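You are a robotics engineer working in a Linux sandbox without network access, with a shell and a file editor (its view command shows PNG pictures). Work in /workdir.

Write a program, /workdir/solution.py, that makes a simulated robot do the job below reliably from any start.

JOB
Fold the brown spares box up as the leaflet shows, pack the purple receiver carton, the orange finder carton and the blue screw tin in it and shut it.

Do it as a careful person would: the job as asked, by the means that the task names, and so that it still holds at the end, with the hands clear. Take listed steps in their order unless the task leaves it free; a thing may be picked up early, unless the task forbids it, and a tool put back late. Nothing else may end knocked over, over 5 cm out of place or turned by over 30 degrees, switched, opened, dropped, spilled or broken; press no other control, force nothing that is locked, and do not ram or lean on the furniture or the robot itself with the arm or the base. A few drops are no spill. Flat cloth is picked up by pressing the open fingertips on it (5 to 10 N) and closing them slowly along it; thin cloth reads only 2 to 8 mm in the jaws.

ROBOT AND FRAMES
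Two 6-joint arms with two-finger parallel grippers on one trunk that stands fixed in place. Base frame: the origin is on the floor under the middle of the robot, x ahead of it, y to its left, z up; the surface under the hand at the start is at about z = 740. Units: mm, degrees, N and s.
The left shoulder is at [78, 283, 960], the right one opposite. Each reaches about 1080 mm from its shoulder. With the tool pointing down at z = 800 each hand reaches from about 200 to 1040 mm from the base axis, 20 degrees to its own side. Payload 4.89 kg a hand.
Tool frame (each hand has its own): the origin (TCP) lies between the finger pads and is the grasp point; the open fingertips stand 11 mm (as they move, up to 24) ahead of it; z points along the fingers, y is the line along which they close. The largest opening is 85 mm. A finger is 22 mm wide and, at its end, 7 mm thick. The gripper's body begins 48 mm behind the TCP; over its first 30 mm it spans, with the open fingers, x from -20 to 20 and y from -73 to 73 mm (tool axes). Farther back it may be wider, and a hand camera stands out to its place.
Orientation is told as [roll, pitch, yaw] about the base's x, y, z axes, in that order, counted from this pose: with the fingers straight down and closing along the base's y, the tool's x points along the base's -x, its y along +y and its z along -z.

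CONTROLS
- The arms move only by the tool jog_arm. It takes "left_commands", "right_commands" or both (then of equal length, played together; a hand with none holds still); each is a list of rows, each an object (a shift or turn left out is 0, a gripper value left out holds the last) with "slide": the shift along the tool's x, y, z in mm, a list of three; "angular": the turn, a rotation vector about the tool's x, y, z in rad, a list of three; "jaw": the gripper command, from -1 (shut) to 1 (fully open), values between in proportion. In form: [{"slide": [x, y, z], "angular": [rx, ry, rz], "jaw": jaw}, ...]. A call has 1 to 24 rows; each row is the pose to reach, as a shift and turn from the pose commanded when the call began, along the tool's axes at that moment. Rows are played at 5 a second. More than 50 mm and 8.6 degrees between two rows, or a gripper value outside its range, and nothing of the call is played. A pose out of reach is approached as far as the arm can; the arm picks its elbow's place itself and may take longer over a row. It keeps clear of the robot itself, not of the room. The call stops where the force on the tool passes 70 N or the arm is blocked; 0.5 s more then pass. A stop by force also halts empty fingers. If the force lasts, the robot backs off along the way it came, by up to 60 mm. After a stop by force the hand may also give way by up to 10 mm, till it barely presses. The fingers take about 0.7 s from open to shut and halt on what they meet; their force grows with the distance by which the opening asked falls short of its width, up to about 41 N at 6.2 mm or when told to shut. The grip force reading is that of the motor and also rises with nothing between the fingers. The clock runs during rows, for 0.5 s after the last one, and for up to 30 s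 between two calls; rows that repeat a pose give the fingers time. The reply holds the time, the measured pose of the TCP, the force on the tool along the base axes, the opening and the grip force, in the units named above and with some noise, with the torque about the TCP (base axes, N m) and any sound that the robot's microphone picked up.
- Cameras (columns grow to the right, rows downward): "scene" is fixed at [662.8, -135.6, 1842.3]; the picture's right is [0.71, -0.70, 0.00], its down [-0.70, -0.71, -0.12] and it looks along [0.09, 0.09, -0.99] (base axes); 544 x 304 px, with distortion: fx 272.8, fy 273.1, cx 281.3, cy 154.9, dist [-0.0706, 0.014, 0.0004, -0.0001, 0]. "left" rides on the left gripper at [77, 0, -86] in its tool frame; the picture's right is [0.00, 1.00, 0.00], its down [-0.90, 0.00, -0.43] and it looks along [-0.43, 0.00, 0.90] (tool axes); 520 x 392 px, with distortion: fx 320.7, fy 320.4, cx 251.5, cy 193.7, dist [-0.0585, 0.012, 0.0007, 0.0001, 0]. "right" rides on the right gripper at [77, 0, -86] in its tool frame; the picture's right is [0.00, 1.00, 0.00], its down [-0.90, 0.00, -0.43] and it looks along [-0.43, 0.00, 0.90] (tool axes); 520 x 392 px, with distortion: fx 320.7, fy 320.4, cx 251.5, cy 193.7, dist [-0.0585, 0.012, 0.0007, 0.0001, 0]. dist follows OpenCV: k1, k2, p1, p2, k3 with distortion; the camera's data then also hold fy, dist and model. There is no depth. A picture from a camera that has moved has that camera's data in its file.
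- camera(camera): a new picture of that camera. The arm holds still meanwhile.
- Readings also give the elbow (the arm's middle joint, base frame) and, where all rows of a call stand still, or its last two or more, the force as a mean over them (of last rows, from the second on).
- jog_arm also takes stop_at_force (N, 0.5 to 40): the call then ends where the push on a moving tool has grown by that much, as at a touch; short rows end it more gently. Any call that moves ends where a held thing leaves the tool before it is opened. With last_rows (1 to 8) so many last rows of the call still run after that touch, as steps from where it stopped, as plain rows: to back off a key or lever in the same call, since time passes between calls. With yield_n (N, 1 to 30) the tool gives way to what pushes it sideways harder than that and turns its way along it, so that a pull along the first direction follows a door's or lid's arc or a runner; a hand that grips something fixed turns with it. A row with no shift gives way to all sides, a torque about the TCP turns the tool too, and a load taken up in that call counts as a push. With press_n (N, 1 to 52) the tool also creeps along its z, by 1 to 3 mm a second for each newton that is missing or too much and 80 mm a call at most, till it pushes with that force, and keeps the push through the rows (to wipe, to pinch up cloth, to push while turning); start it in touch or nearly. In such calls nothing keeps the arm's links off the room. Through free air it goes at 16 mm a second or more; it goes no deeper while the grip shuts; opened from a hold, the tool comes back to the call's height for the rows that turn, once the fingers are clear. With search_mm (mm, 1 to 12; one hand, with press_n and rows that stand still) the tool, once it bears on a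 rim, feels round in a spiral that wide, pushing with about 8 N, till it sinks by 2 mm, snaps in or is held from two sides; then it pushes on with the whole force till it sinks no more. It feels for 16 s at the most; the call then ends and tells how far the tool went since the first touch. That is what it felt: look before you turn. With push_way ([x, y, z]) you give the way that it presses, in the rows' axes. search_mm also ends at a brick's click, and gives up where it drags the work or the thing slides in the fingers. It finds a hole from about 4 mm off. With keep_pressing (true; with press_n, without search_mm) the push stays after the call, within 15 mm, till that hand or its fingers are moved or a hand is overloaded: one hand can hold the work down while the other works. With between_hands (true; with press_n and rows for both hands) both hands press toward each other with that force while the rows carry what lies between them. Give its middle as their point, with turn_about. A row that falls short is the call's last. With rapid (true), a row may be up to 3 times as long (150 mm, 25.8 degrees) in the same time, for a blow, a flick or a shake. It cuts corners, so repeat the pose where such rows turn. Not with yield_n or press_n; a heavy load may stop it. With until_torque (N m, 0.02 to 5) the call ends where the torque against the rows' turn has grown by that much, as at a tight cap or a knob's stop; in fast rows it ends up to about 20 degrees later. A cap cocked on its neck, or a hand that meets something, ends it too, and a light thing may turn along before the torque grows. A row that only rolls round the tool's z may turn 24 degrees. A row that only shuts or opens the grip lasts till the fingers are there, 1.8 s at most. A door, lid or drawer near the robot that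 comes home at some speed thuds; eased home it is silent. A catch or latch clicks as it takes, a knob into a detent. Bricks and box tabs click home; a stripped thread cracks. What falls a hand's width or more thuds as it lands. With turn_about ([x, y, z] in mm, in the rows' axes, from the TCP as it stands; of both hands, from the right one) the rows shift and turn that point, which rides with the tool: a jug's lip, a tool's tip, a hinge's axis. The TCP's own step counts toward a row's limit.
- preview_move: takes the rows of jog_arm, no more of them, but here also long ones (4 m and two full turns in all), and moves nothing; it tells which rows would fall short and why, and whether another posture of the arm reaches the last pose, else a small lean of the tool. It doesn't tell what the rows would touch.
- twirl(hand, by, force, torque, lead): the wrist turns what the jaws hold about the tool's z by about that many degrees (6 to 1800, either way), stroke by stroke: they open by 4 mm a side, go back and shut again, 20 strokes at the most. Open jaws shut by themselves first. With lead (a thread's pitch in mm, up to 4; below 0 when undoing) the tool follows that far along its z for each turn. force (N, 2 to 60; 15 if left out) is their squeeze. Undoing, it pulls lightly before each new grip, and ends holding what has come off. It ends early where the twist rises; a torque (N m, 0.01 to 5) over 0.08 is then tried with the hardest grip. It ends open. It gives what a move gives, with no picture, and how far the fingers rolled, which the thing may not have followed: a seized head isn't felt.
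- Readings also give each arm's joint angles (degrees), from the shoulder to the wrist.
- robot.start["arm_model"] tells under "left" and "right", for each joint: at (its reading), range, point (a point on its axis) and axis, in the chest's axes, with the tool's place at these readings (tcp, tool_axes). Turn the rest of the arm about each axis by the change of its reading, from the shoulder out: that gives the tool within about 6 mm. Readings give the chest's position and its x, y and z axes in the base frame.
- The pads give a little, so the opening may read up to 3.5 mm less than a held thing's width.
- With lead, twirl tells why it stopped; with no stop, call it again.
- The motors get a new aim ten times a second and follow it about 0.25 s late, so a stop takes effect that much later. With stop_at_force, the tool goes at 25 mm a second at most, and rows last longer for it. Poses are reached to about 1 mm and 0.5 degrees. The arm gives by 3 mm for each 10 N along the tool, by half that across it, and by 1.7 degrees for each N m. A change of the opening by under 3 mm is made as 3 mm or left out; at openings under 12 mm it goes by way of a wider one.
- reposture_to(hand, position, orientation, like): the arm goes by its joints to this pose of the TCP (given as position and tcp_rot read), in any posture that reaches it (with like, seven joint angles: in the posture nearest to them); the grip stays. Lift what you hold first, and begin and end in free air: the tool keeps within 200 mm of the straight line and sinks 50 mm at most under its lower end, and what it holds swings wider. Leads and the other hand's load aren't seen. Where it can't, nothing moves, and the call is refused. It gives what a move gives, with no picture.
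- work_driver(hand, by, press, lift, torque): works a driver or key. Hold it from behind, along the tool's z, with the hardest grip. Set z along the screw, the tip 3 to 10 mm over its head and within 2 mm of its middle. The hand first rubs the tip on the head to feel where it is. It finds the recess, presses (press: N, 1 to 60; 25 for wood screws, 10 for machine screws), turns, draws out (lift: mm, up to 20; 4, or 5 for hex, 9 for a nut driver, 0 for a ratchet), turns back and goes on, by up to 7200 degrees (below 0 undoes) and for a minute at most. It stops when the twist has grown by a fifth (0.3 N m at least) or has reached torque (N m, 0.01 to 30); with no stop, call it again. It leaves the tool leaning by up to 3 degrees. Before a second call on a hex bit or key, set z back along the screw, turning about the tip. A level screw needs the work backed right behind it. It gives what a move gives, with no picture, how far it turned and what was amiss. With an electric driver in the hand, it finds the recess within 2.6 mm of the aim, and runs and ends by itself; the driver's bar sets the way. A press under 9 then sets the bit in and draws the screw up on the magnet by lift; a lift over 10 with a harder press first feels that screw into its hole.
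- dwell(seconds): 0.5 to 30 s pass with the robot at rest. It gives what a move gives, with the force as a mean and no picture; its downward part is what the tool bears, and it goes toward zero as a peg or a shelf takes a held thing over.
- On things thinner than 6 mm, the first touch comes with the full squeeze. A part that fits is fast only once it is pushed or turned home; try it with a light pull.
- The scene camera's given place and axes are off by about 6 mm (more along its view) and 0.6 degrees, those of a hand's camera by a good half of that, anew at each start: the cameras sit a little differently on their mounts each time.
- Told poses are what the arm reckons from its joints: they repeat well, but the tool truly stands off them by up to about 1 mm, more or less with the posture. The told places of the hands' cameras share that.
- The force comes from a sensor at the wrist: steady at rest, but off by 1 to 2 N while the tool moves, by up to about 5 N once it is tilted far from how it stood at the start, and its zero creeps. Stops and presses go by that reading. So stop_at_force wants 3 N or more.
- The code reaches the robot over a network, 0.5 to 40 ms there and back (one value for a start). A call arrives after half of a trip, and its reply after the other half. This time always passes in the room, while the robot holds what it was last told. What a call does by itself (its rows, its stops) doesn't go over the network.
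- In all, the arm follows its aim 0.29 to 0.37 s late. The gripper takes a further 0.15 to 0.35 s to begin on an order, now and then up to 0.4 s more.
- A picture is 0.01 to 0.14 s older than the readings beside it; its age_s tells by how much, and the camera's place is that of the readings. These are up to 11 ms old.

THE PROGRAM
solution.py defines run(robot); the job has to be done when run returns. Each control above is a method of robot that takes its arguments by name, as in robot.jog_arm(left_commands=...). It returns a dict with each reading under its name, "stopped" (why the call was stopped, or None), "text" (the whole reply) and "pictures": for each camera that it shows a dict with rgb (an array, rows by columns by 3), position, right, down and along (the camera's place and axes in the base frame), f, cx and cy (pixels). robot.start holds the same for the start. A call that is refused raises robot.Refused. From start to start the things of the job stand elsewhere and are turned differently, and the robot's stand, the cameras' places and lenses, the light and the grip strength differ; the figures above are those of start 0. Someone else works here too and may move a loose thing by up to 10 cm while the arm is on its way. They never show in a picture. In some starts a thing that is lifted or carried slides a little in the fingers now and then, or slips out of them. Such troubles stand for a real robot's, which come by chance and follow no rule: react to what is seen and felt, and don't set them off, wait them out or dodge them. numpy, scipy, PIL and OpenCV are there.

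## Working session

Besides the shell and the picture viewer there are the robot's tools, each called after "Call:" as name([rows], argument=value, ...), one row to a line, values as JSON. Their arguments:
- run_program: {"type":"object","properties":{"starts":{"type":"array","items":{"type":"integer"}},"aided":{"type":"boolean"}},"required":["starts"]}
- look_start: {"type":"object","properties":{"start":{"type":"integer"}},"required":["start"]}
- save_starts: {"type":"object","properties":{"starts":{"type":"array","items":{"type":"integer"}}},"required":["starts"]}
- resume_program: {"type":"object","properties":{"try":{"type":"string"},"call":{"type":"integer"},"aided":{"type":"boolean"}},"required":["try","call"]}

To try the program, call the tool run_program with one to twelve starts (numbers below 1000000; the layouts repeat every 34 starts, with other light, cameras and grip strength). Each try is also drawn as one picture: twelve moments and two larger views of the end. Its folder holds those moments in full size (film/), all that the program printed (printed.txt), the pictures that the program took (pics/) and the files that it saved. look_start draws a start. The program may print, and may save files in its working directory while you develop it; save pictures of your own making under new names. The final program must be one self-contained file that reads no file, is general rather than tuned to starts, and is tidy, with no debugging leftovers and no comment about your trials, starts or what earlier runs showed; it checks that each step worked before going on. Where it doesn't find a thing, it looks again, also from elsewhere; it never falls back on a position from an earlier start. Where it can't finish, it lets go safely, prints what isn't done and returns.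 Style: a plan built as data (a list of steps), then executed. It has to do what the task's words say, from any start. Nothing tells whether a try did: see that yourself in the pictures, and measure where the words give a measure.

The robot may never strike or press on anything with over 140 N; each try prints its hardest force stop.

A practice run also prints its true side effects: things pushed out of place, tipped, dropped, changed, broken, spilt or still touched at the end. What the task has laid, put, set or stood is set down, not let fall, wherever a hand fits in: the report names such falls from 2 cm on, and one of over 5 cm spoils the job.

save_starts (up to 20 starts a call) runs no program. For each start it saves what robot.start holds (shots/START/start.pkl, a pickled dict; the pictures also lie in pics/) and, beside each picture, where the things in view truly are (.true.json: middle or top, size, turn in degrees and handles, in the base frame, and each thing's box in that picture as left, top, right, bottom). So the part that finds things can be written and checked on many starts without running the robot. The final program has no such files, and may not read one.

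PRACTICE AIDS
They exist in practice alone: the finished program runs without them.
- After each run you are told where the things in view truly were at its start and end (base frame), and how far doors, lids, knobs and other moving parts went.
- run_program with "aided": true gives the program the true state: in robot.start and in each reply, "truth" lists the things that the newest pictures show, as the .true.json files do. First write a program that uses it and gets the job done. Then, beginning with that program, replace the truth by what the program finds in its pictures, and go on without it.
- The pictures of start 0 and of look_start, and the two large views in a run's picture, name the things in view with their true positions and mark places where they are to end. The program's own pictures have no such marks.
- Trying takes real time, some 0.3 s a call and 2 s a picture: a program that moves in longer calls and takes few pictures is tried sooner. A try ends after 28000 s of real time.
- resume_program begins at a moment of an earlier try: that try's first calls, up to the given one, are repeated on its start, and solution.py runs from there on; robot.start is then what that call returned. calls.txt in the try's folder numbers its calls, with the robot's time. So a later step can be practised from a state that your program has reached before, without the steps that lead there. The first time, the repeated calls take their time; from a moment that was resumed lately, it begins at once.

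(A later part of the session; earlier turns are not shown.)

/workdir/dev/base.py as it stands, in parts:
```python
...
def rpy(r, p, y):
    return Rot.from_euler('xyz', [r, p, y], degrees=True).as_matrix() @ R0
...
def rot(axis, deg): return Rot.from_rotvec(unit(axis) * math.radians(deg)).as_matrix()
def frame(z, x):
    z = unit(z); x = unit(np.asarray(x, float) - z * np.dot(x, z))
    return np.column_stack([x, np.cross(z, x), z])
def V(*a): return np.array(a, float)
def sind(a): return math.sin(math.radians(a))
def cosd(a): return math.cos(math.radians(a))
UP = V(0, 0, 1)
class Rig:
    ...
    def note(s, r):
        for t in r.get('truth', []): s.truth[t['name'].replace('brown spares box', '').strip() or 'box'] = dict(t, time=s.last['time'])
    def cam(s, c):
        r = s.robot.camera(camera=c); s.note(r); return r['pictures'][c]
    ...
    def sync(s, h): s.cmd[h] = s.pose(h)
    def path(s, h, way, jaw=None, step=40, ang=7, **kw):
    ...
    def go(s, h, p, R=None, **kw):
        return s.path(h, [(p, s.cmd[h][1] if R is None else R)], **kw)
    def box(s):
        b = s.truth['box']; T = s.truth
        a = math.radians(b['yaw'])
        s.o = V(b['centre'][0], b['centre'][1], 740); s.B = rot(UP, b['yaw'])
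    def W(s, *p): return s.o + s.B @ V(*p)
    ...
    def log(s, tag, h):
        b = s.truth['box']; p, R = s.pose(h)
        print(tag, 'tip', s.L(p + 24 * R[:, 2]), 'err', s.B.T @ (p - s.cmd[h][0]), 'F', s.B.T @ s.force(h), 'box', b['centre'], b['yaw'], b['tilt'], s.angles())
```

Call:
run_program(starts=[19], aided=true)

```text
start 19: the program ran to its end; ended at 40 s after 25 calls; force stops 0; side effects: pz box is still touched; pz box right side is still touched; picture: runs/011_start19/film.png
truly, at the start (base frame, mm): brown spares box middle [778.0, 56.0, 741.0], turned 178.0 degrees; purple receiver carton middle [867.0, 408.0, 749.0], turned 27.0 degrees; brown spares box inside top [778.0, 54.0, 743.0], turned 178.0 degrees; orange finder carton middle [685.0, 304.0, 749.0], turned 140.0 degrees; blue screw tin middle [878.0, -311.0, 749.0], turned 46.0 degrees; brown spares box right lid wing middle [672.0, -140.0, 741.0], turned to 0.0 degrees (shut 90.0, open 0.0); brown spares box right back ear middle [665.0, -41.0, 741.0], turned to 0.0 degrees (shut 90.0, open 0.0); brown spares box lid middle [772.0, -140.0, 741.0], turned to 0.0 degrees (shut 90.0, open 0.0); brown spares box right side middle [668.0, 59.0, 741.0], turned to 0.0 degrees (shut 90.0, open 0.0); brown spares box back wall middle [775.0, -45.0, 741.0], turned to -0.0 degrees (shut 90.0, open 0.0); brown spares box lid flap middle [769.0, -231.0, 741.0], turned to 0.0 degrees (shut 90.0, open 0.0); brown spares box right front ear middle [671.0, 162.0, 741.0], turned to -0.0 degrees (shut 90.0, open 0.0); brown spares box inner wall middle [783.0, 211.0, 741.0], turned to 0.0 degrees (shut 90.0, open 0.0); brown spares box left lid wing middle [872.0, -147.0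, 741.0], turned to 0.0 degrees (shut 90.0, open 0.0)
truly, at the end (base frame, mm): brown spares box middle [782.0, 56.0, 741.0], turned 179.0 degrees; purple receiver carton middle [867.0, 408.0, 749.0], turned 27.0 degrees; brown spares box inside top [782.0, 54.0, 743.0], turned 179.0 degrees; orange finder carton middle [685.0, 304.0, 749.0], turned 140.0 degrees; blue screw tin middle [878.0, -311.0, 749.0], turned 46.0 degrees; brown spares box front wall middle [785.0, 157.0, 742.0], turned to 0.0 degrees (shut 90.0, open 0.0); brown spares box right side middle [672.0, 58.0, 741.0], turned to -0.0 degrees (shut 90.0, open 0.0); brown spares box wall top middle [785.0, 184.0, 742.0], turned to -0.0 degrees (shut 90.0, open 0.0); brown spares box inner wall middle [786.0, 211.0, 742.0], turned to -0.0 degrees (shut 90.0, open 0.0); brown spares box right back ear middle [670.0, -42.0, 742.0], turned to 0.0 degrees (shut 90.0, open 0.0); brown spares box right front ear middle [674.0, 161.0, 742.0], turned to 0.0 degrees (shut 90.0, open 0.0); brown spares box left front ear middle [895.0, 156.0, 742.0], turned to 0.0 degrees (shut 90.0, open 0.0); brown spares box back wall middle [780.0, -45.0, 741.0], turned to 0.0 degrees (shut 90.0, open 0.0); brown spares box left side middle [893.0, 54.0, 742.0], turned to 0.0 degrees (shut 90.0, open 0.0); brown spares box left back ear middle [891.0, -46.0, 742.0], turned to 0.0 degrees (shut 90.0, open 0.0); brown spares box lid middle [778.0, -140.0, 741.0], turned to -0.0 degrees (shut 90.0, open 0.0)
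truly, parts that move: brown spares box right lid wing turns from 90 (shut) to 0 (open) degrees: 0 at the start, 0 to 0 on the way, 0 at the end; brown spares box right back ear turns from 90 (shut) to 0 (open) degrees: 0 at the start, 0 to 0 on the way, 0 at the end; brown spares box lid turns from 90 (shut) to 0 (open) degrees: 0 at the start, 0 to 0 on the way, -0 at the end; brown spares box right side turns from 90 (shut) to 0 (open) degrees: 0 at the start, 0 to 12.1 on the way, -0 at the end; brown spares box back wall turns from 90 (shut) to 0 (open) degrees: -0 at the start, -0 to -0 on the way, 0 at the end; brown spares box lid flap turns from 90 (shut) to 0 (open) degrees: 0 at the start, 0 to 0 on the way, 0 at the end; brown spares box right front ear turns from 90 (shut) to 0 (open) degrees: -0 at the start, -0 to -0 on the way, 0 at the end; brown spares box inner wall turns from 90 (shut) to 0 (open) degrees: 0 at the start, 0 to 0 on the way, -0 at the end
edge tip [142.1  -0.2   0. ] err [-7.1 -0.2 -0.5] F [8.4 1.5 1.2] box [781.0, 56.0, 741.0] 179.0 0 
a0 tip [142.1  -0.1   0.3] err [ 0.1  0.1 -1.2] F [11.2  1.8 -0.1] box [781.0, 56.0, 741.0] 179.0 0 
a1 tip [141.7   0.    1.8] err [-0.4  0.2  0. ] F [12.3  2.7 -0.3] box [782.0, 56.0, 741.0] 179.0 0 rs=2
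a2 tip [141.5   0.1   2.7] err [-0.1  0.1 -0.6] F [12.6  2.1  0.3] box [782.0, 56.0, 741.0] 179.0 0 rs=4
a3 tip [141.2   0.2   4.3] err [-0.2  0.1  0.1] F [12.5  2.1 -0.8] box [782.0, 56.0, 741.0] 179.0 0 rs=5
a4 tip [141.   -0.    5.9] err [-0.2 -0.2  0.1] F [12.8  2.2 -0.5] box [782.0, 56.0, 741.0] 179.0 0 rs=7
a5 tip [140.7   0.3   7.3] err [-0.4  0.2 -0.1] F [13.2  2.5  0. ] box [782.0, 56.0, 741.0] 179.0 0 rs=9
a6 tip [140.4   0.2   8.8] err [-0.2 -0.1  0. ] F [10.8  1.1 -1. ] box [782.0, 56.0, 741.0] 179.0 0 rs=11
a7 tip [140.    0.3   9.9] err [-0.4  0.3 -0.4] F [ 9.4  1.4 -1.8] box [782.0, 56.0, 741.0] 179.0 0 rs=12
   ! ['stopped in row 6 (right hand): the force on the tool changed by as much as was asked; the commanded pose now l']
table tip [95.8 -0.3 -8. ] err [0. 0. 0.] F [-0.1  0.4  1.7] box [782.0, 56.0, 741.0] 179.0 0 
edge tip [74.8  0.4 -5.7] err [-15.1   0.6   1.7] F [ 2.3 -0.2  4.3] box [782.0, 56.0, 741.0] 179.0 0 
a0 tip [70.5  0.3 -5.4] err [-4.2 -0.1 -1.3] F [ 0.  -0.5  1. ] box [782.0, 56.0, 741.0] 179.0 0
```

```bash
cd /workdir; cat dev/base.py > solution.py; cat >> solution.py <<'E'
def run(robot):
    g = Rig(robot)
    g.go('left',[600,450,1050],rpy(0,0,0),jaw=-1)
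    g.go('right',[600,-450,1050],rpy(0,0,0),jaw=-1)
    g.cam('scene'); g.box(); B=g.B; W=g.W
    Rl=B@frame([0,sind(30),-cosd(30)],[1,0,0])
    tip=lambda p,R: (p-24*R[:,2],R)
    g.go('left',*tip(W(-20,-55,10),Rl))
    g.path('left',[g.cmd['left']]*8,press_n=35,keep_pressing=True,push_way=(Rl.T@-UP).tolist())
    Rr=B@frame([0,0,-1],[1,0,0])
    g.go('right',*tip(W(155,20,60),Rr))
    g.go('right',*tip(W(155,20,8),Rr))
    g.go('right',*tip(W(146,20,0.3),Rr),step=3)
    kw=dict(press_n=12,push_way=[-1,0,0])
    p=g.cmd['right'][0]
    g.path('right',[(p,Rr)]*10+[(p+B@V(-48*(1-cosd(a)),0,48*sind(a)),Rr) for a in (1,2.5,4,6,8,10,12,14,16,19,22,25,28,31)],**kw); g.log('lift','right'); g.sync('right')
    g.path('right',[g.cmd['right']]*3); g.log('still','right')
    g.box()
    g.go('right',g.cmd['right'][0]+B@V(-9,0,7),step=2); g.log('more','right')
    g.go('right',g.cmd['right'][0]+B@V(-9,0,3),step=2); g.log('more','right')
    g.go('right',g.cmd['right'][0]+B@V(-5,0,0),step=2); g.log('more','right')
    for xx in (160,):
        g.go('right',*tip(W(xx,20,20),Rr),step=6); g.log('off','right')
    for xx in (120,110,100,130,90,130,80,130,70,130,60,130):
        g.go('right',*tip(W(xx,20,16),Rr),step=6); g.log('x%d'%xx,'right')
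    for k in (1,3,10):
        g.last=robot.dwell(seconds=k); g.note(g.last); g.log('wait','right')
    g.cam('right')
E
```

```text
(no output)
```

Call:
run_program(starts=[19], aided=true)

```text
start 19: the program ran to its end; ended at 73 s after 30 calls; force stops 0; side effects: pz box is still touched; picture: runs/012_start19/film.png
truly, at the start (base frame, mm): brown spares box middle [778.0, 56.0, 741.0], turned 178.0 degrees; purple receiver carton middle [867.0, 408.0, 749.0], turned 27.0 degrees; brown spares box inside top [778.0, 54.0, 743.0], turned 178.0 degrees; orange finder carton middle [685.0, 304.0, 749.0], turned 140.0 degrees; blue screw tin middle [878.0, -311.0, 749.0], turned 46.0 degrees; brown spares box right lid wing middle [672.0, -140.0, 741.0], turned to 0.0 degrees (shut 90.0, open 0.0); brown spares box right back ear middle [665.0, -41.0, 741.0], turned to 0.0 degrees (shut 90.0, open 0.0); brown spares box lid middle [772.0, -140.0, 741.0], turned to 0.0 degrees (shut 90.0, open 0.0); brown spares box right side middle [668.0, 59.0, 741.0], turned to 0.0 degrees (shut 90.0, open 0.0); brown spares box back wall middle [775.0, -45.0, 741.0], turned to -0.0 degrees (shut 90.0, open 0.0); brown spares box lid flap middle [769.0, -231.0, 741.0], turned to 0.0 degrees (shut 90.0, open 0.0); brown spares box right front ear middle [671.0, 162.0, 741.0], turned to -0.0 degrees (shut 90.0, open 0.0); brown spares box inner wall middle [783.0, 211.0, 741.0], turned to 0.0 degrees (shut 90.0, open 0.0); brown spares box left lid wing middle [872.0, -147.0, 741.0], turned to 0.0 degrees (shut 90.0, open 0.0)
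truly, at the end (base frame, mm): brown spares box middle [783.0, 56.0, 741.0], turned 179.0 degrees; purple receiver carton middle [867.0, 408.0, 749.0], turned 27.0 degrees; brown spares box inside top [783.0, 54.0, 743.0], turned 179.0 degrees; orange finder carton middle [685.0, 304.0, 749.0], turned 140.0 degrees; blue screw tin middle [878.0, -311.0, 749.0], turned 46.0 degrees; brown spares box front wall middle [785.0, 157.0, 742.0], turned to 0.0 degrees (shut 90.0, open 0.0); brown spares box right side middle [673.0, 57.0, 742.0], turned to 0.0 degrees (shut 90.0, open 0.0); brown spares box wall top middle [785.0, 184.0, 742.0], turned to -0.0 degrees (shut 90.0, open 0.0); brown spares box right back ear middle [672.0, -43.0, 742.0], turned to 0.0 degrees (shut 90.0, open 0.0); brown spares box inner wall middle [785.0, 211.0, 742.0], turned to -0.0 degrees (shut 90.0, open 0.0); brown spares box left front ear middle [895.0, 157.0, 742.0], turned to 0.0 degrees (shut 90.0, open 0.0); brown spares box left side middle [894.0, 55.0, 742.0], turned to 0.0 degrees (shut 90.0, open 0.0); brown spares box right front ear middle [674.0, 160.0, 742.0], turned to 0.0 degrees (shut 90.0, open 0.0); brown spares box back wall middle [782.0, -45.0, 741.0], turned to 0.0 degrees (shut 90.0, open 0.0); brown spares box right lid wing middle [681.0, -142.0, 742.0], turned to 0.0 degrees (shut 90.0, open 0.0); brown spares box left back ear middle [893.0, -46.0, 742.0], turned to 0.0 degrees (shut 90.0, open 0.0)
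truly, parts that move: brown spares box right lid wing turns from 90 (shut) to 0 (open) degrees: 0 at the start, 0 to 0 on the way, 0 at the end; brown spares box right back ear turns from 90 (shut) to 0 (open) degrees: 0 at the start, 0 to 0 on the way, 0 at the end; brown spares box lid turns from 90 (shut) to 0 (open) degrees: 0 at the start, 0 to 0 on the way, -0 at the end; brown spares box right side turns from 90 (shut) to 0 (open) degrees: 0 at the start, 0 to 0 on the way, 0 at the end; brown spares box back wall turns from 90 (shut) to 0 (open) degrees: -0 at the start, -0 to -0 on the way, 0 at the end; brown spares box lid flap turns from 90 (shut) to 0 (open) degrees: 0 at the start, 0 to 0 on the way, 0 at the end; brown spares box right front ear turns from 90 (shut) to 0 (open) degrees: -0 at the start, -0 to -0 on the way, 0 at the end; brown spares box inner wall turns from 90 (shut) to 0 (open) degrees: 0 at the start, 0 to 0 on the way, -0 at the end
lift tip [121.4  19.3  25. ] err [-17.7  -0.8  -0. ] F [-0.3 -0.1  0.2] box [784.0, 56.0, 741.0] 179.0 0 
still tip [121.5  19.4  24.9] err [ 0.1  0.1 -0.1] F [-0.   0.1  0.1] box [784.0, 56.0, 741.0] 179.0 0 
more tip [118.4  18.1  31.7] err [-0.3  0.7 -0.3] F [ 0.1  0.1 -0.1] box [784.0, 56.0, 741.0] 179.0 0 
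more tip [109.9  18.3  34.6] err [ 0.2  0.7 -0.4] F [-0.1  0.3  0. ] box [784.0, 56.0, 741.0] 179.0 0 
more tip [104.8  17.8  34.9] err [ 0.1  0.1 -0.1] F [0.1 0.1 0. ] box [784.0, 56.0, 741.0] 179.0 0 
off tip [159.9  20.1  19.9] err [-0.   0.1 -0.1] F [-0.3  0.2  0.5] box [784.0, 56.0, 741.0] 179.0 0 
x120 tip [120.2  20.6  15.8] err [ 0.3  0.6 -0.2] F [0.3 0.3 0.2] box [784.0, 56.0, 741.0] 179.0 0 
x110 tip [110.1  20.7  15.6] err [ 0.2  0.6 -0.4] F [-0.   0.1  0.5] box [784.0, 56.0, 741.0] 179.0 0 
x100 tip [100.3  20.2  16. ] err [0.4 0.2 0. ] F [ 0.2 -0.1  0. ] box [784.0, 56.0, 741.0] 179.0 0 
x130 tip [129.9  20.2  16.4] err [-0.   0.2  0.4] F [-0.2  0.2  0.2] box [784.0, 56.0, 741.0] 179.0 0 
x90 tip [90.  20.3 15.5] err [ 0.1  0.3 -0.5] F [-0.   0.3  0.2] box [784.0, 56.0, 741.0] 179.0 0 
x130 tip [130.2  20.3  16. ] err [0.3 0.3 0. ] F [-0.3 -0.  -0.1] box [784.0, 56.0, 741.0] 179.0 0 
x80 tip [79.7 20.  15.5] err [-0.2 -0.  -0.5] F [ 0.4  0.2 -0.2] box [784.0, 56.0, 741.0] 179.0 0 
x130 tip [129.9  20.   15.5] err [-0.  -0.  -0.5] F [0.1 0.3 0.2] box [784.0, 56.0, 741.0] 179.0 0 
x70 tip [69.9 20.6 15.9] err [-0.   0.5 -0.1] F [ 0.2  0.4 -0.2] box [784.0, 56.0, 741.0] 179.0 0 
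x130 tip [129.6  20.4  16.2] err [-0.3  0.4  0.2] F [-0.3  0.2  0. ] box [784.0, 56.0, 741.0] 179.0 0 
x60 tip [59.9 20.5 16.3] err [-0.   0.4  0.3] F [0.2 0.2 0.1] box [783.0, 56.0, 741.0] 179.0 0 
x130 tip [129.9  20.   15.8] err [-0.  -0.  -0.2] F [-0.1  0.5  0.2] box [783.0, 56.0, 741.0] 179.0 0 
wait tip [129.9  20.1  15.7] err [-0.   0.1 -0.3] F [-0.1  0.2  0.2] box [783.0, 56.0, 741.0] 179.0 0 
wait tip [129.9  20.1  15.7] err [-0.   0.1 -0.3] F [-0.1  0.2  0.2] box [783.0, 56.0, 741.0] 179.0 0 
wait tip [129.9  20.1  15.7] err [-0.   0.1 -0.3] F [-0.   0.2  0.2] box [783.0, 56.0, 741.0] 179.0 0
```

```bash
cd /workdir; cat dev/base.py > solution.py; cat >> solution.py <<'E'
def run(robot):
    g = Rig(robot)
    g.go('left',[600,450,1050],rpy(0,0,0),jaw=-1)
    g.go('right',[600,-450,1050],rpy(0,0,0),jaw=-1)
    g.cam('scene'); g.box(); B=g.B; W=g.W
    Rl=B@frame([0,sind(30),-cosd(30)],[1,0,0])
    tip=lambda p,R: (p-24*R[:,2],R)
    g.go('left',*tip(W(-20,-40,10),Rl))
    g.path('left',[g.cmd['left']]*8,press_n=45,keep_pressing=True,push_way=(Rl.T@-UP).tolist())
    Rr=B@frame([0,0,-1],[1,0,0])
    g.go('right',*tip(W(155,0,60),Rr))
    for name,Rr,half in (('x',B@frame([0,0,-1],[1,0,0]),11),('y',B@frame([0,0,-1],[0,-1,0]),7)):
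      for z0 in (-1.5,-0.3,0.6,1.3):
        g.box()
        g.go('right',*tip(W(141+half,0,10),Rr),step=20)
        g.path('right',[tip(W(141+half,0,z0),Rr)]*2,step=3); g.log('%s %.1f'%(name,z0),'right')
        for x in (133,131,129):
            g.path('right',[tip(W(x+half,0,z0),Rr)]*3,step=3); g.log('   ','right')
        g.go('right',*tip(W(141+half,0,z0+1),Rr),step=5)
E
sed -i "s/'box', b\['centre'\], b\['yaw'\], b\['tilt'\], s.angles())/'box', s.L(b['centre'])[:2], s.angles())/" dev/base.py solution.py
```

```text
(no output)
```

Call:
run_program(starts=[19], aided=true)

```text
start 19: the program ran to its end; ended at 80 s after 54 calls; force stops 0; side effects: pz box is still touched; picture: runs/013_start19/film.png
truly, at the start (base frame, mm): brown spares box middle [778.0, 56.0, 741.0], turned 178.0 degrees; purple receiver carton middle [867.0, 408.0, 749.0], turned 27.0 degrees; brown spares box inside top [778.0, 54.0, 743.0], turned 178.0 degrees; orange finder carton middle [685.0, 304.0, 749.0], turned 140.0 degrees; blue screw tin middle [878.0, -311.0, 749.0], turned 46.0 degrees; brown spares box right lid wing middle [672.0, -140.0, 741.0], turned to 0.0 degrees (shut 90.0, open 0.0); brown spares box right back ear middle [665.0, -41.0, 741.0], turned to 0.0 degrees (shut 90.0, open 0.0); brown spares box lid middle [772.0, -140.0, 741.0], turned to 0.0 degrees (shut 90.0, open 0.0); brown spares box right side middle [668.0, 59.0, 741.0], turned to 0.0 degrees (shut 90.0, open 0.0); brown spares box back wall middle [775.0, -45.0, 741.0], turned to -0.0 degrees (shut 90.0, open 0.0); brown spares box lid flap middle [769.0, -231.0, 741.0], turned to 0.0 degrees (shut 90.0, open 0.0); brown spares box right front ear middle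 [671.0, 162.0, 741.0], turned to -0.0 degrees (shut 90.0, open 0.0); brown spares box inner wall middle [783.0, 211.0, 741.0], turned to 0.0 degrees (shut 90.0, open 0.0); brown spares box left lid wing middle [872.0, -147.0, 741.0], turned to 0.0 degrees (shut 90.0, open 0.0)
truly, at the end (base frame, mm): brown spares box middle [783.0, 56.0, 741.0], turned 178.0 degrees; purple receiver carton middle [867.0, 408.0, 749.0], turned 27.0 degrees; brown spares box inside top [783.0, 54.0, 743.0], turned 178.0 degrees; orange finder carton middle [685.0, 304.0, 749.0], turned 140.0 degrees; blue screw tin middle [878.0, -311.0, 749.0], turned 46.0 degrees; brown spares box right side middle [672.0, 59.0, 741.0], turned to -0.0 degrees (shut 90.0, open 0.0); brown spares box front wall middle [785.0, 157.0, 742.0], turned to 0.1 degrees (shut 90.0, open 0.0); brown spares box wall top middle [786.0, 184.0, 742.0], turned to -0.0 degrees (shut 90.0, open 0.0); brown spares box left front ear middle [896.0, 155.0, 742.0], turned to 0.0 degrees (shut 90.0, open 0.0); brown spares box inner wall middle [787.0, 211.0, 742.0], turned to -0.0 degrees (shut 90.0, open 0.0); brown spares box left side middle [893.0, 53.0, 742.0], turned to 0.0 degrees (shut 90.0, open 0.0); brown spares box right back ear middle [669.0, -41.0, 742.0], turned to 0.0 degrees (shut 90.0, open 0.0); brown spares box right front ear middle [675.0, 161.0, 742.0], turned to 0.1 degrees (shut 90.0, open 0.0); brown spares box back wall middle [780.0, -45.0, 742.0], turned to 0.0 degrees (shut 90.0, open 0.0); brown spares box left back ear middle [890.0, -47.0, 742.0], turned to 0.0 degrees (shut 90.0, open 0.0); brown spares box right lid wing middle [677.0, -141.0, 742.0], turned to 0.0 degrees (shut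 90.0, open 0.0)
truly, parts that move: brown spares box right lid wing turns from 90 (shut) to 0 (open) degrees: 0 at the start, 0 to 0 on the way, 0 at the end; brown spares box right back ear turns from 90 (shut) to 0 (open) degrees: 0 at the start, 0 to 0 on the way, 0 at the end; brown spares box lid turns from 90 (shut) to 0 (open) degrees: 0 at the start, 0 to 0 on the way, -0 at the end; brown spares box right side turns from 90 (shut) to 0 (open) degrees: 0 at the start, 0 to 0.5 on the way, -0 at the end; brown spares box back wall turns from 90 (shut) to 0 (open) degrees: -0 at the start, -0 to -0 on the way, 0 at the end; brown spares box lid flap turns from 90 (shut) to 0 (open) degrees: 0 at the start, 0 to 0 on the way, 0 at the end; brown spares box right front ear turns from 90 (shut) to 0 (open) degrees: -0 at the start, -0 to 0.1 on the way, 0.1 at the end; brown spares box inner wall turns from 90 (shut) to 0 (open) degrees: 0 at the start, 0 to 0 on the way, -0 at the end
0.1 1. ] F [0.1 0.4 2.5] box [0. 0.] 
    tip [146.1   0.2  -0.5] err [2.  0.2 1. ] F [4.6 0.7 3.8] box [0. 0.] 
    tip [145.6   0.2  -0.4] err [3.5 0.3 1.1] F [8.6 1.1 4.7] box [0. 0.] 
    tip [144.    0.1  -0.3] err [3.8 0.1 1.2] F [11.   2.5  5.4] box [-2.  -0.1] 
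x -0.3 tip [152.2  -1.   -0.4] err [ 0.2 -0.9 -0.1] F [0. 0. 1.] box [0. 0.] 
    tip [145.9  -0.6  -0.6] err [ 1.8 -0.5 -0.3] F [ 3.4 -0.5  1.5] box [0. 0.] 
    tip [145.8  -0.6  -0.5] err [ 3.6 -0.5 -0.2] F [8.9 0.9 2.6] box [0. 0.] 
    tip [144.8  -0.6  -0.3] err [ 4.5 -0.6  0. ] F [12.8  1.9  3.3] box [-1. -0.] 
x 0.6 tip [152.1  -0.8   0.7] err [ 0.1 -0.7  0.1] F [0.3 0.2 0.2] box [0. 0.] 
    tip [145.7  -0.6   0.2] err [ 1.6 -0.5 -0.4] F [3.7 0.3 1. ] box [0. 0.] 
    tip [145.7  -0.6   0.2] err [ 3.5 -0.5 -0.4] F [9.3 1.6 2.3] box [0. 0.] 
    tip [145.5  -0.6   0.3] err [ 5.2 -0.6 -0.3] F [14.6  3.7  3.6] box [0. 0.] 
x 1.3 tip [152.2  -0.8   0.6] err [ 0.2 -0.7 -0.7] F [0.4 0.3 0.2] box [0. 0.] 
    tip [145.3  -0.7   0.9] err [ 1.2 -0.6 -0.4] F [2.5 0.1 0.2] box [0. 0.] 
    tip [145.1  -0.7   0.8] err [ 2.9 -0.6 -0.5] F [9.5 1.4 2.1] box [0. 0.] 
    tip [145.1  -0.7   0.8] err [ 4.8 -0.7 -0.5] F [12.8  2.6  2.9] box [0. 0.] 
y -1.5 tip [148.4  -0.3  -0.4] err [ 0.4 -0.3  1.1] F [0.8 1.  3.4] box [0. 0.] 
    tip [140.7  -0.9  -0.6] err [ 0.7 -1.   0.9] F [2.2 0.5 3.9] box [0. 0.] 
    tip [140.   -0.9  -0.3] err [ 1.9 -0.9  1.2] F [5.9 0.8 5. ] box [0. 0.] 
    tip [139.7  -0.9  -0.3] err [ 3.5 -0.9  1.2] F [9.2 1.9 6. ] box [0. 0.] 
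y -0.3 tip [148.4  -0.5  -0.1] err [ 0.4 -0.5  0.2] F [0.1 0.3 0.3] box [0. 0.] 
    tip [140.5  -0.6  -0.6] err [ 0.5 -0.6 -0.3] F [ 0.4 -0.   0.7] box [0. 0.] 
    tip [139.8  -0.3  -0.5] err [ 1.7 -0.3 -0.2] F [5.  0.  1.9] box [0. 0.] 
    tip [139.5  -0.3  -0.5] err [ 3.3 -0.3 -0.2] F [8.4 1.2 3. ] box [0. 0.] 
y 0.6 tip [148.1  -0.2   0.8] err [ 0.1 -0.2  0.2] F [-0.2  0.3  0. ] box [0. 0.] 
    tip [140.5  -0.4   1.4] err [ 0.5 -0.4  0.8] F [1.3 0.3 1.4] box [0. 0.] 
    tip [138.8  -0.6   2. ] err [ 0.8 -0.6  1.4] F [ 3.  -0.1  4.8] box [0. 0.] 
    tip [137.4  -0.6   2. ] err [ 1.4 -0.6  1.4] F [3.8 0.3 6.6] box [0. 0.] 
y 1.3 tip [148.7  -0.3   1.2] err [ 0.7 -0.3 -0.1] F [ 0.  -0.1  0.4] box [0. 0.] 
    tip [140.4  -0.7   1.5] err [ 0.4 -0.7  0.2] F [1.3 0.2 1.6] box [0. 0.] 
    tip [138.6  -0.5   2.2] err [ 0.6 -0.6  0.9] F [ 2.1 -0.   3.1] box [0. 0.] 
    tip [137.   -0.2   2. ] err [ 1.  -0.2  0.7] F [ 2.4 -0.2  4.1] box [0. 0.]
```

```bash
cd /workdir; head -8 $(ls -d runs/*start19 | tail -1)/printed.txt | cut -c1-300
```

```text
x -1.5 tip [152.2   0.1  -0.5] err [0.2 0.1 1. ] F [0.1 0.4 2.5] box [0. 0.] 
    tip [146.1   0.2  -0.5] err [2.  0.2 1. ] F [4.6 0.7 3.8] box [0. 0.] 
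    tip [145.6   0.2  -0.4] err [3.5 0.3 1.1] F [8.6 1.1 4.7] box [0. 0.] 
    tip [144.    0.1  -0.3] err [3.8 0.1 1.2] F [11.   2.5  5.4] box [-2.  -0.1] 
x -0.3 tip [152.2  -1.   -0.4] err [ 0.2 -0.9 -0.1] F [0. 0. 1.] box [0. 0.] 
    tip [145.9  -0.6  -0.6] err [ 1.8 -0.5 -0.3] F [ 3.4 -0.5  1.5] box [0. 0.] 
    tip [145.8  -0.6  -0.5] err [ 3.6 -0.5 -0.2] F [8.9 0.9 2.6] box [0. 0.] 
    tip [144.8  -0.6  -0.3] err [ 4.5 -0.6  0. ] F [12.8  1.9  3.3] box [-1. -0.] 
```

```bash
cd /workdir; cat dev/base.py > solution.py; cat >> solution.py <<'E'
def run(robot):
    g = Rig(robot)
    g.go('left',[600,450,1050],rpy(0,0,0),jaw=-1)
    g.go('right',[600,-450,1050],rpy(0,0,0),jaw=-1)
    g.cam('scene'); g.box(); B=g.B; W=g.W
    Rl=B@frame([0,sind(30),-cosd(30)],[1,0,0])
    tip=lambda p,R: (p-24*R[:,2],R)
    g.go('left',*tip(W(-20,-45,10),Rl))
    g.path('left',[g.cmd['left']]*8,press_n=45,keep_pressing=True,push_way=(Rl.T@-UP).tolist())
    Rr=B@frame([0,0,-1],[1,0,0])
    g.go('right',*tip(W(155,0,60),Rr)); g.box()
    g.go('right',*tip(W(152,0,8),Rr))
    g.go('right',*tip(W(149,0,-0.7),Rr),step=3)
    for a in (0,4,8,12,16,20,25,30,35,40,45,50,55,60,70):
        r=48.5-4
        g.path('right',[tip(W(86.5+11+r*cosd(a)+1.5*sind(a),0,1.5+r*sind(a)-1.5*cosd(a)-0.5),Rr)]*3,step=2); g.log('a%d'%a,'right')
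    g.go('right',*tip(W(160,0,20),Rr),step=4); g.log('off','right')
    for xx in (110,100,145,90,145,80,145,70,145,60,145):
        g.path('right',[tip(W(xx,0,16),Rr)]*3,step=6); g.log('x%d'%xx,'right')
    for k in (1,5):
        g.last=robot.dwell(seconds=k); g.note(g.last); g.log('wait','right')
    g.cam('right')
E
sed -i "s/'err', s.B.T @ (p - s.cmd\[h\]\[0\]), //" dev/base.py solution.py
```

```text
(no output)
```

Call:
run_program(starts=[19], aided=true)

```text
start 19: the program ran to its end; ended at 85 s after 38 calls; force stops 0; side effects: pz box is still touched; picture: runs/014_start19/film.png
truly, at the start (base frame, mm): brown spares box middle [778.0, 56.0, 741.0], turned 178.0 degrees; purple receiver carton middle [867.0, 408.0, 749.0], turned 27.0 degrees; brown spares box inside top [778.0, 54.0, 743.0], turned 178.0 degrees; orange finder carton middle [685.0, 304.0, 749.0], turned 140.0 degrees; blue screw tin middle [878.0, -311.0, 749.0], turned 46.0 degrees; brown spares box right lid wing middle [672.0, -140.0, 741.0], turned to 0.0 degrees (shut 90.0, open 0.0); brown spares box right back ear middle [665.0, -41.0, 741.0], turned to 0.0 degrees (shut 90.0, open 0.0); brown spares box lid middle [772.0, -140.0, 741.0], turned to 0.0 degrees (shut 90.0, open 0.0); brown spares box right side middle [668.0, 59.0, 741.0], turned to 0.0 degrees (shut 90.0, open 0.0); brown spares box back wall middle [775.0, -45.0, 741.0], turned to -0.0 degrees (shut 90.0, open 0.0); brown spares box lid flap middle [769.0, -231.0, 741.0], turned to 0.0 degrees (shut 90.0, open 0.0); brown spares box right front ear middle [671.0, 162.0, 741.0], turned to -0.0 degrees (shut 90.0, open 0.0); brown spares box inner wall middle [783.0, 211.0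, 741.0], turned to 0.0 degrees (shut 90.0, open 0.0); brown spares box left lid wing middle [872.0, -147.0, 741.0], turned to 0.0 degrees (shut 90.0, open 0.0)
truly, at the end (base frame, mm): brown spares box middle [780.0, 56.0, 741.0], turned 178.0 degrees; purple receiver carton middle [867.0, 408.0, 749.0], turned 27.0 degrees; brown spares box inside top [780.0, 54.0, 743.0], turned 178.0 degrees; orange finder carton middle [685.0, 304.0, 749.0], turned 140.0 degrees; blue screw tin middle [878.0, -311.0, 749.0], turned 46.0 degrees; brown spares box front wall middle [784.0, 156.0, 741.0], turned to 0.0 degrees (shut 90.0, open 0.0); brown spares box right side middle [670.0, 59.0, 741.0], turned to 0.0 degrees (shut 90.0, open 0.0); brown spares box wall top middle [784.0, 184.0, 742.0], turned to -0.0 degrees (shut 90.0, open 0.0); brown spares box inner wall middle [785.0, 211.0, 742.0], turned to -0.0 degrees (shut 90.0, open 0.0); brown spares box left front ear middle [894.0, 155.0, 741.0], turned to 0.0 degrees (shut 90.0, open 0.0); brown spares box left side middle [891.0, 52.0, 741.0], turned to 0.0 degrees (shut 90.0, open 0.0); brown spares box right back ear middle [667.0, -41.0, 741.0], turned to 0.0 degrees (shut 90.0, open 0.0); brown spares box right front ear middle [673.0, 162.0, 741.0], turned to 0.0 degrees (shut 90.0, open 0.0); brown spares box back wall middle [777.0, -45.0, 741.0], turned to 0.0 degrees (shut 90.0, open 0.0); brown spares box left back ear middle [888.0, -48.0, 741.0], turned to 0.0 degrees (shut 90.0, open 0.0); brown spares box right lid wing middle [674.0, -140.0, 742.0], turned to -0.0 degrees (shut 90.0, open 0.0)
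truly, parts that move: brown spares box right lid wing turns from 90 (shut) to 0 (open) degrees: 0 at the start, 0 to 0 on the way, -0 at the end; brown spares box right back ear turns from 90 (shut) to 0 (open) degrees: 0 at the start, 0 to 0 on the way, 0 at the end; brown spares box lid turns from 90 (shut) to 0 (open) degrees: 0 at the start, 0 to 0 on the way, -0 at the end; brown spares box right side turns from 90 (shut) to 0 (open) degrees: 0 at the start, 0 to 8 on the way, 0 at the end; brown spares box back wall turns from 90 (shut) to 0 (open) degrees: -0 at the start, -0 to -0 on the way, 0 at the end; brown spares box lid flap turns from 90 (shut) to 0 (open) degrees: 0 at the start, 0 to 0 on the way, 0 at the end; brown spares box right front ear turns from 90 (shut) to 0 (open) degrees: -0 at the start, -0 to -0 on the way, 0 at the end; brown spares box inner wall turns from 90 (shut) to 0 (open) degrees: 0 at the start, 0 to 0 on the way, -0 at the end
a0 tip [146.1  -0.2  -0.4] F [7.7 0.6 2.6] box [0. 0.] 
a4 tip [145.6   0.1   1.1] F [ 6.8  0.2 -0.5] box [0. 0.] rs=2
a8 tip [145.4   0.1   3.7] F [ 6.9  2.6 -0.9] box [0. 0.] rs=5
a12 tip [144.9   0.1   6.4] F [ 6.4 -0.  -1.8] box [0. 0.] rs=8
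a16 tip [141.3  -0.3  11.7] F [0.4 0.2 0. ] box [0. 0.] 
a20 tip [140.2  -0.5  14.7] F [-0.   0.   0.3] box [0. 0.] 
a25 tip [138.6   0.2  18.3] F [-0.2  0.2  0. ] box [0. 0.] 
a30 tip [137.6  -0.6  22.1] F [ 0. -0.  0.] box [0. 0.] 
a35 tip [135.1  -0.2  24.9] F [-0.   0.1 -0.1] box [0. 0.] 
a40 tip [132.5  -0.4  28.5] F [-0.1  0.2 -0.1] box [0. 0.] 
a45 tip [130.2  -0.   31.7] F [0.1 0.1 0.2] box [-1. -0.] 
a50 tip [127.9  -0.   34.3] F [0.1 0.3 0.1] box [-1. -0.] 
a55 tip [124.4  -0.   36.6] F [ 0.1 -0.1  0. ] box [-1. -0.] 
a60 tip [121.3  -0.   38.5] F [ 0.1 -0.1  0.2] box [-1. -0.] 
a70 tip [113.9  -0.2  42.1] F [ 0.4 -0.1  0.1] box [-1. -0.] 
off tip [160.1  -0.6  19.9] F [-0.2  0.4  0.2] box [-1. -0.] 
x110 tip [110.5  -0.7  16.3] F [0.1 0.2 0.2] box [-1. -0.] 
x100 tip [100.6  -0.3  16.3] F [ 0.1 -0.1  0.1] box [-1. -0.] 
x145 tip [145.4  -0.4  15.8] F [-0.2  0.2  0.1] box [-1. -0.] 
x90 tip [90.3 -0.5 16.3] F [-0.   0.3  0.1] box [-1. -0.] 
x145 tip [145.4  -0.3  16. ] F [-0.3 -0.   0.2] box [-1. -0.] 
x80 tip [80.2 -0.1 15.9] F [0.2 0.1 0.3] box [-1. -0.] 
x145 tip [145.5  -0.5  16.1] F [-0.1  0.2  0.3] box [-1. -0.] 
x70 tip [70.3 -0.5 16.1] F [ 0.4 -0.   0.3] box [-1. -0.] 
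x145 tip [145.2  -0.7  15.9] F [0.  0.2 0.1] box [-1. -0.] 
x60 tip [60.7 -0.7 16.2] F [0.1 0.1 0.4] box [-1. -0.] 
x145 tip [145.5  -0.5  15.9] F [-0.1 -0.   0.3] box [-1. -0.] 
wait tip [145.5  -0.5  15.8] F [-0.2  0.   0.3] box [-1. -0.] 
wait tip [145.5  -0.5  15.8] F [-0.2  0.1  0.3] box [-1. -0.]
```

```bash
cd /workdir; cat dev/base.py > solution.py; cat >> solution.py <<'E'
def run(robot):
    g = Rig(robot)
    g.go('left',[600,450,1050],rpy(0,0,0),jaw=-1)
    g.go('right',[600,-450,1050],rpy(0,0,0),jaw=-1)
    g.cam('scene'); g.box(); B=g.B; W=g.W
    Rl=B@frame([0,sind(30),-cosd(30)],[1,0,0])
    tip=lambda p,R: (p-24*R[:,2],R)
    g.go('left',*tip(W(-20,-45,10),Rl))
    g.path('left',[g.cmd['left']]*8,press_n=50,keep_pressing=True,push_way=(Rl.T@-UP).tolist())
    Rr=B@frame([0,0,-1],[1,0,0])
    g.go('right',*tip(W(155,0,60),Rr)); g.box()
    g.go('right',*tip(W(152,0,8),Rr))
    g.go('right',*tip(W(149,0,-0.7),Rr),step=3)
    for a in (0,5,10,15,20,25,30,35,40,45,50,60):
        r=48.5-10
        g.path('right',[tip(W(86.5+11+r*cosd(a)+1.5*sind(a),0,1.5+r*sind(a)-1.5*cosd(a)-0.5+a*0.1),Rr)]*3,step=2); g.log('a%d'%a,'right')
    g.go('right',*tip(W(160,0,20),Rr),step=4); g.log('off','right')
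    if g.truth['right side']['now']<5: return
    for xx in (110,100,145,90,145,80,145,70,145,60,145):
        g.path('right',[tip(W(xx,0,16),Rr)]*3,step=6); g.log('x%d'%xx,'right')
    for k in (1,5):
        g.last=robot.dwell(seconds=k); g.note(g.last); g.log('wait','right')
    g.cam('right')
E
```

```text
(no output)
```

Call:
run_program(starts=[19], aided=true)

```text
start 19: the program ran to its end; ended at 81 s after 35 calls; force stops 0; side effects: pz box is still touched; picture: runs/015_start19/film.png
truly, at the start (base frame, mm): brown spares box middle [778.0, 56.0, 741.0], turned 178.0 degrees; purple receiver carton middle [867.0, 408.0, 749.0], turned 27.0 degrees; brown spares box inside top [778.0, 54.0, 743.0], turned 178.0 degrees; orange finder carton middle [685.0, 304.0, 749.0], turned 140.0 degrees; blue screw tin middle [878.0, -311.0, 749.0], turned 46.0 degrees; brown spares box right lid wing middle [672.0, -140.0, 741.0], turned to 0.0 degrees (shut 90.0, open 0.0); brown spares box right back ear middle [665.0, -41.0, 741.0], turned to 0.0 degrees (shut 90.0, open 0.0); brown spares box lid middle [772.0, -140.0, 741.0], turned to 0.0 degrees (shut 90.0, open 0.0); brown spares box right side middle [668.0, 59.0, 741.0], turned to 0.0 degrees (shut 90.0, open 0.0); brown spares box back wall middle [775.0, -45.0, 741.0], turned to -0.0 degrees (shut 90.0, open 0.0); brown spares box lid flap middle [769.0, -231.0, 741.0], turned to 0.0 degrees (shut 90.0, open 0.0); brown spares box right front ear middle [671.0, 162.0, 741.0], turned to -0.0 degrees (shut 90.0, open 0.0); brown spares box inner wall middle [783.0, 211.0, 741.0], turned to 0.0 degrees (shut 90.0, open 0.0); brown spares box left lid wing middle [872.0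, -147.0, 741.0], turned to 0.0 degrees (shut 90.0, open 0.0)
truly, at the end (base frame, mm): brown spares box middle [787.0, 57.0, 741.0], turned 179.0 degrees; purple receiver carton middle [867.0, 408.0, 749.0], turned 27.0 degrees; brown spares box inside top [787.0, 55.0, 743.0], turned 179.0 degrees; orange finder carton middle [685.0, 304.0, 749.0], turned 140.0 degrees; blue screw tin middle [878.0, -311.0, 749.0], turned 46.0 degrees; brown spares box front wall middle [788.0, 158.0, 742.0], turned to 0.0 degrees (shut 90.0, open 0.0); brown spares box right side middle [695.0, 58.0, 765.0], turned to 77.9 degrees (shut 90.0, open 0.0); brown spares box wall top middle [788.0, 185.0, 742.0], turned to -0.0 degrees (shut 90.0, open 0.0); brown spares box inner wall middle [788.0, 212.0, 742.0], turned to -0.0 degrees (shut 90.0, open 0.0); brown spares box left front ear middle [898.0, 158.0, 742.0], turned to 0.1 degrees (shut 90.0, open 0.0); brown spares box left side middle [898.0, 56.0, 742.0], turned to 0.0 degrees (shut 90.0, open 0.0); brown spares box right front ear middle [692.0, 160.0, 764.0], turned to -8.2 degrees (shut 90.0, open 0.0); brown spares box right back ear middle [691.0, -42.0, 764.0], turned to -8.2 degrees (shut 90.0, open 0.0); brown spares box back wall middle [786.0, -44.0, 742.0], turned to 0.0 degrees (shut 90.0, open 0.0); brown spares box left back ear middle [896.0, -44.0, 742.0], turned to 0.1 degrees (shut 90.0, open 0.0); brown spares box right lid wing middle [685.0, -142.0, 742.0], turned to 0.0 degrees (shut 90.0, open 0.0)
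truly, parts that move: brown spares box right lid wing turns from 90 (shut) to 0 (open) degrees: 0 at the start, 0 to 0 on the way, 0 at the end; brown spares box right back ear turns from 90 (shut) to 0 (open) degrees: 0 at the start, -22.2 to 0 on the way, -8.2 at the end; brown spares box lid turns from 90 (shut) to 0 (open) degrees: 0 at the start, 0 to 0 on the way, -0 at the end; brown spares box right side turns from 90 (shut) to 0 (open) degrees: 0 at the start, 0 to 145 on the way, 77.9 at the end; brown spares box back wall turns from 90 (shut) to 0 (open) degrees: -0 at the start, -0 to -0 on the way, 0 at the end; brown spares box lid flap turns from 90 (shut) to 0 (open) degrees: 0 at the start, 0 to 0 on the way, 0 at the end; brown spares box right front ear turns from 90 (shut) to 0 (open) degrees: -0 at the start, -22.3 to 0.1 on the way, -8.2 at the end; brown spares box inner wall turns from 90 (shut) to 0 (open) degrees: 0 at the start, 0 to 0 on the way, -0 at the end
a0 tip [142.4   0.4  -0.4] F [16.9  3.1  3.9] box [-3.  -0.1] 
a5 tip [142.    0.7   1.6] F [15.   3.5 -0.4] box [-3.  -0.1] rs=2
a10 tip [141.6   0.6   5.3] F [14.3  3.3 -0.8] box [-4.  -0.1] rs=7
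a15 tip [141.    0.6   8.5] F [14.   3.3 -1.1] box [-4.  -0.1] rs=11
a20 tip [140.    0.6  11.8] F [13.7  3.  -1.4] box [-4.  -0.1] rs=15
a25 tip [138.9   0.6  16.1] F [13.7  2.7 -0.1] box [-4.  -0.1] rs=20
a30 tip [137.1   0.9  20.7] F [14.5  1.8  1.6] box [-4.  -0.1] rs=26
a35 tip [134.8   0.5  25. ] F [13.   3.8  2.6] box [-4.  -0.1] rs=32
a40 tip [132.2   0.4  28.8] F [12.1  3.6  3.3] box [-4.  -0.1] rs=37
a45 tip [129.6   0.4  31.9] F [10.8  2.7  4.2] box [-4.  -0.1] rs=42
a50 tip [127.    0.2  34.9] F [9.9 2.7 4.2] box [-4.  -0.1] rs=46
a60 tip [120.2  -0.3  40.4] F [6.3 0.9 3.7] box [-4.  -0.1] rs=55
off tip [159.9   0.6  19.9] F [-0.4 -0.1  0.3] box [-4.  -0.1] rs=25
x110 tip [111.2  -0.1  16.8] F [5.  0.3 2.2] box [-8.  -1.3] rs=65
x100 tip [100.8  -0.1  15.8] F [ 3.8 -0.1  1.3] box [-8.  -1.3] rs=78
x145 tip [144.9   0.3  15.6] F [-0.2  0.3  0.3] box [-8.  -1.3] rs=38
x90 tip [91.6 -0.6 15.8] F [4.5 0.  0.7] box [-8.  -1.3] rs=90
x145 tip [145.6  -0.5  15.5] F [-0.2  0.2  0.1] box [-8.  -1.3] rs=45
x80 tip [84.4 -0.9 15.2] F [ 9.4 -0.6  0.7] box [-8.  -1.3] rs=117
x145 tip [145.4   0.2  15.7] F [-0.2  0.   0.2] box [-8.  -1.3] rs=59
x70 tip [74.  -1.2 17.5] F [12.1  0.1  4.3] box [-8.  -1.3] rbe=-5 rfe=-5 rs=137
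x145 tip [145.5  -0.3  15.6] F [-0.1 -0.   0.4] box [-8.  -1.3] rbe=-1 rfe=-1 rs=71
x60 tip [66.2 -2.1 18.9] F [21.2  0.6 10.2] box [-8.  -1.3] rbe=-22 rfe=-22 rs=145
x145 tip [145.4  -0.4  15.6] F [-0.   0.   0.4] box [-8.  -1.3] rbe=-8 rfe=-8 rs=78
wait tip [145.4  -0.4  15.6] F [-0.1  0.2  0.4] box [-8.  -1.3] rbe=-8 rfe=-8 rs=78
wait tip [145.4  -0.4  15.6] F [-0.1  0.2  0.4] box [-8.  -1.3] rbe=-8 rfe=-8 rs=78
```

```bash
cd /workdir; cat dev/base.py > solution.py; cat >> solution.py <<'E'
def run(robot):
    g = Rig(robot)
    g.o=V(779,56,740); g.B=B=rot(UP,178); W=g.W
    tip=lambda p,R: (p-24*R[:,2],R)
    Rr=B@frame([0,0,-1],[1,0,0])
    g.cmd['right']=tip(W(80,0,16),Rr)
    for k in (1,5,24):
        g.last=robot.dwell(seconds=k); g.note(g.last); g.log('wait','right')
    for xx in (145,80,145,80,145,80,145):
        g.path('right',[tip(W(xx,0,16),Rr)]*3,step=10); g.log('x%d'%xx,'right')
    for xx in (130,120,110,100,90,145):
        g.path('right',[tip(W(xx,0,36),Rr)]*3,step=10); g.log('x%d'%xx,'right')
    g.last=robot.dwell(seconds=30); g.note(g.last); g.log('wait','right')
    # push it back open
    g.go('right',*tip(W(145,0,70),Rr)); g.go('right',*tip(W(70,0,70),Rr)); g.go('right',*tip(W(70,0,30),Rr))
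    for xx,z in ((95,30),(105,25),(80,40),(110,15),(80,40),(115,6),(80,40)):
        g.path('right',[tip(W(xx,0,z),Rr)]*3,step=10); g.log('open%d'%xx,'right')
E
```

```text
(no output)
```

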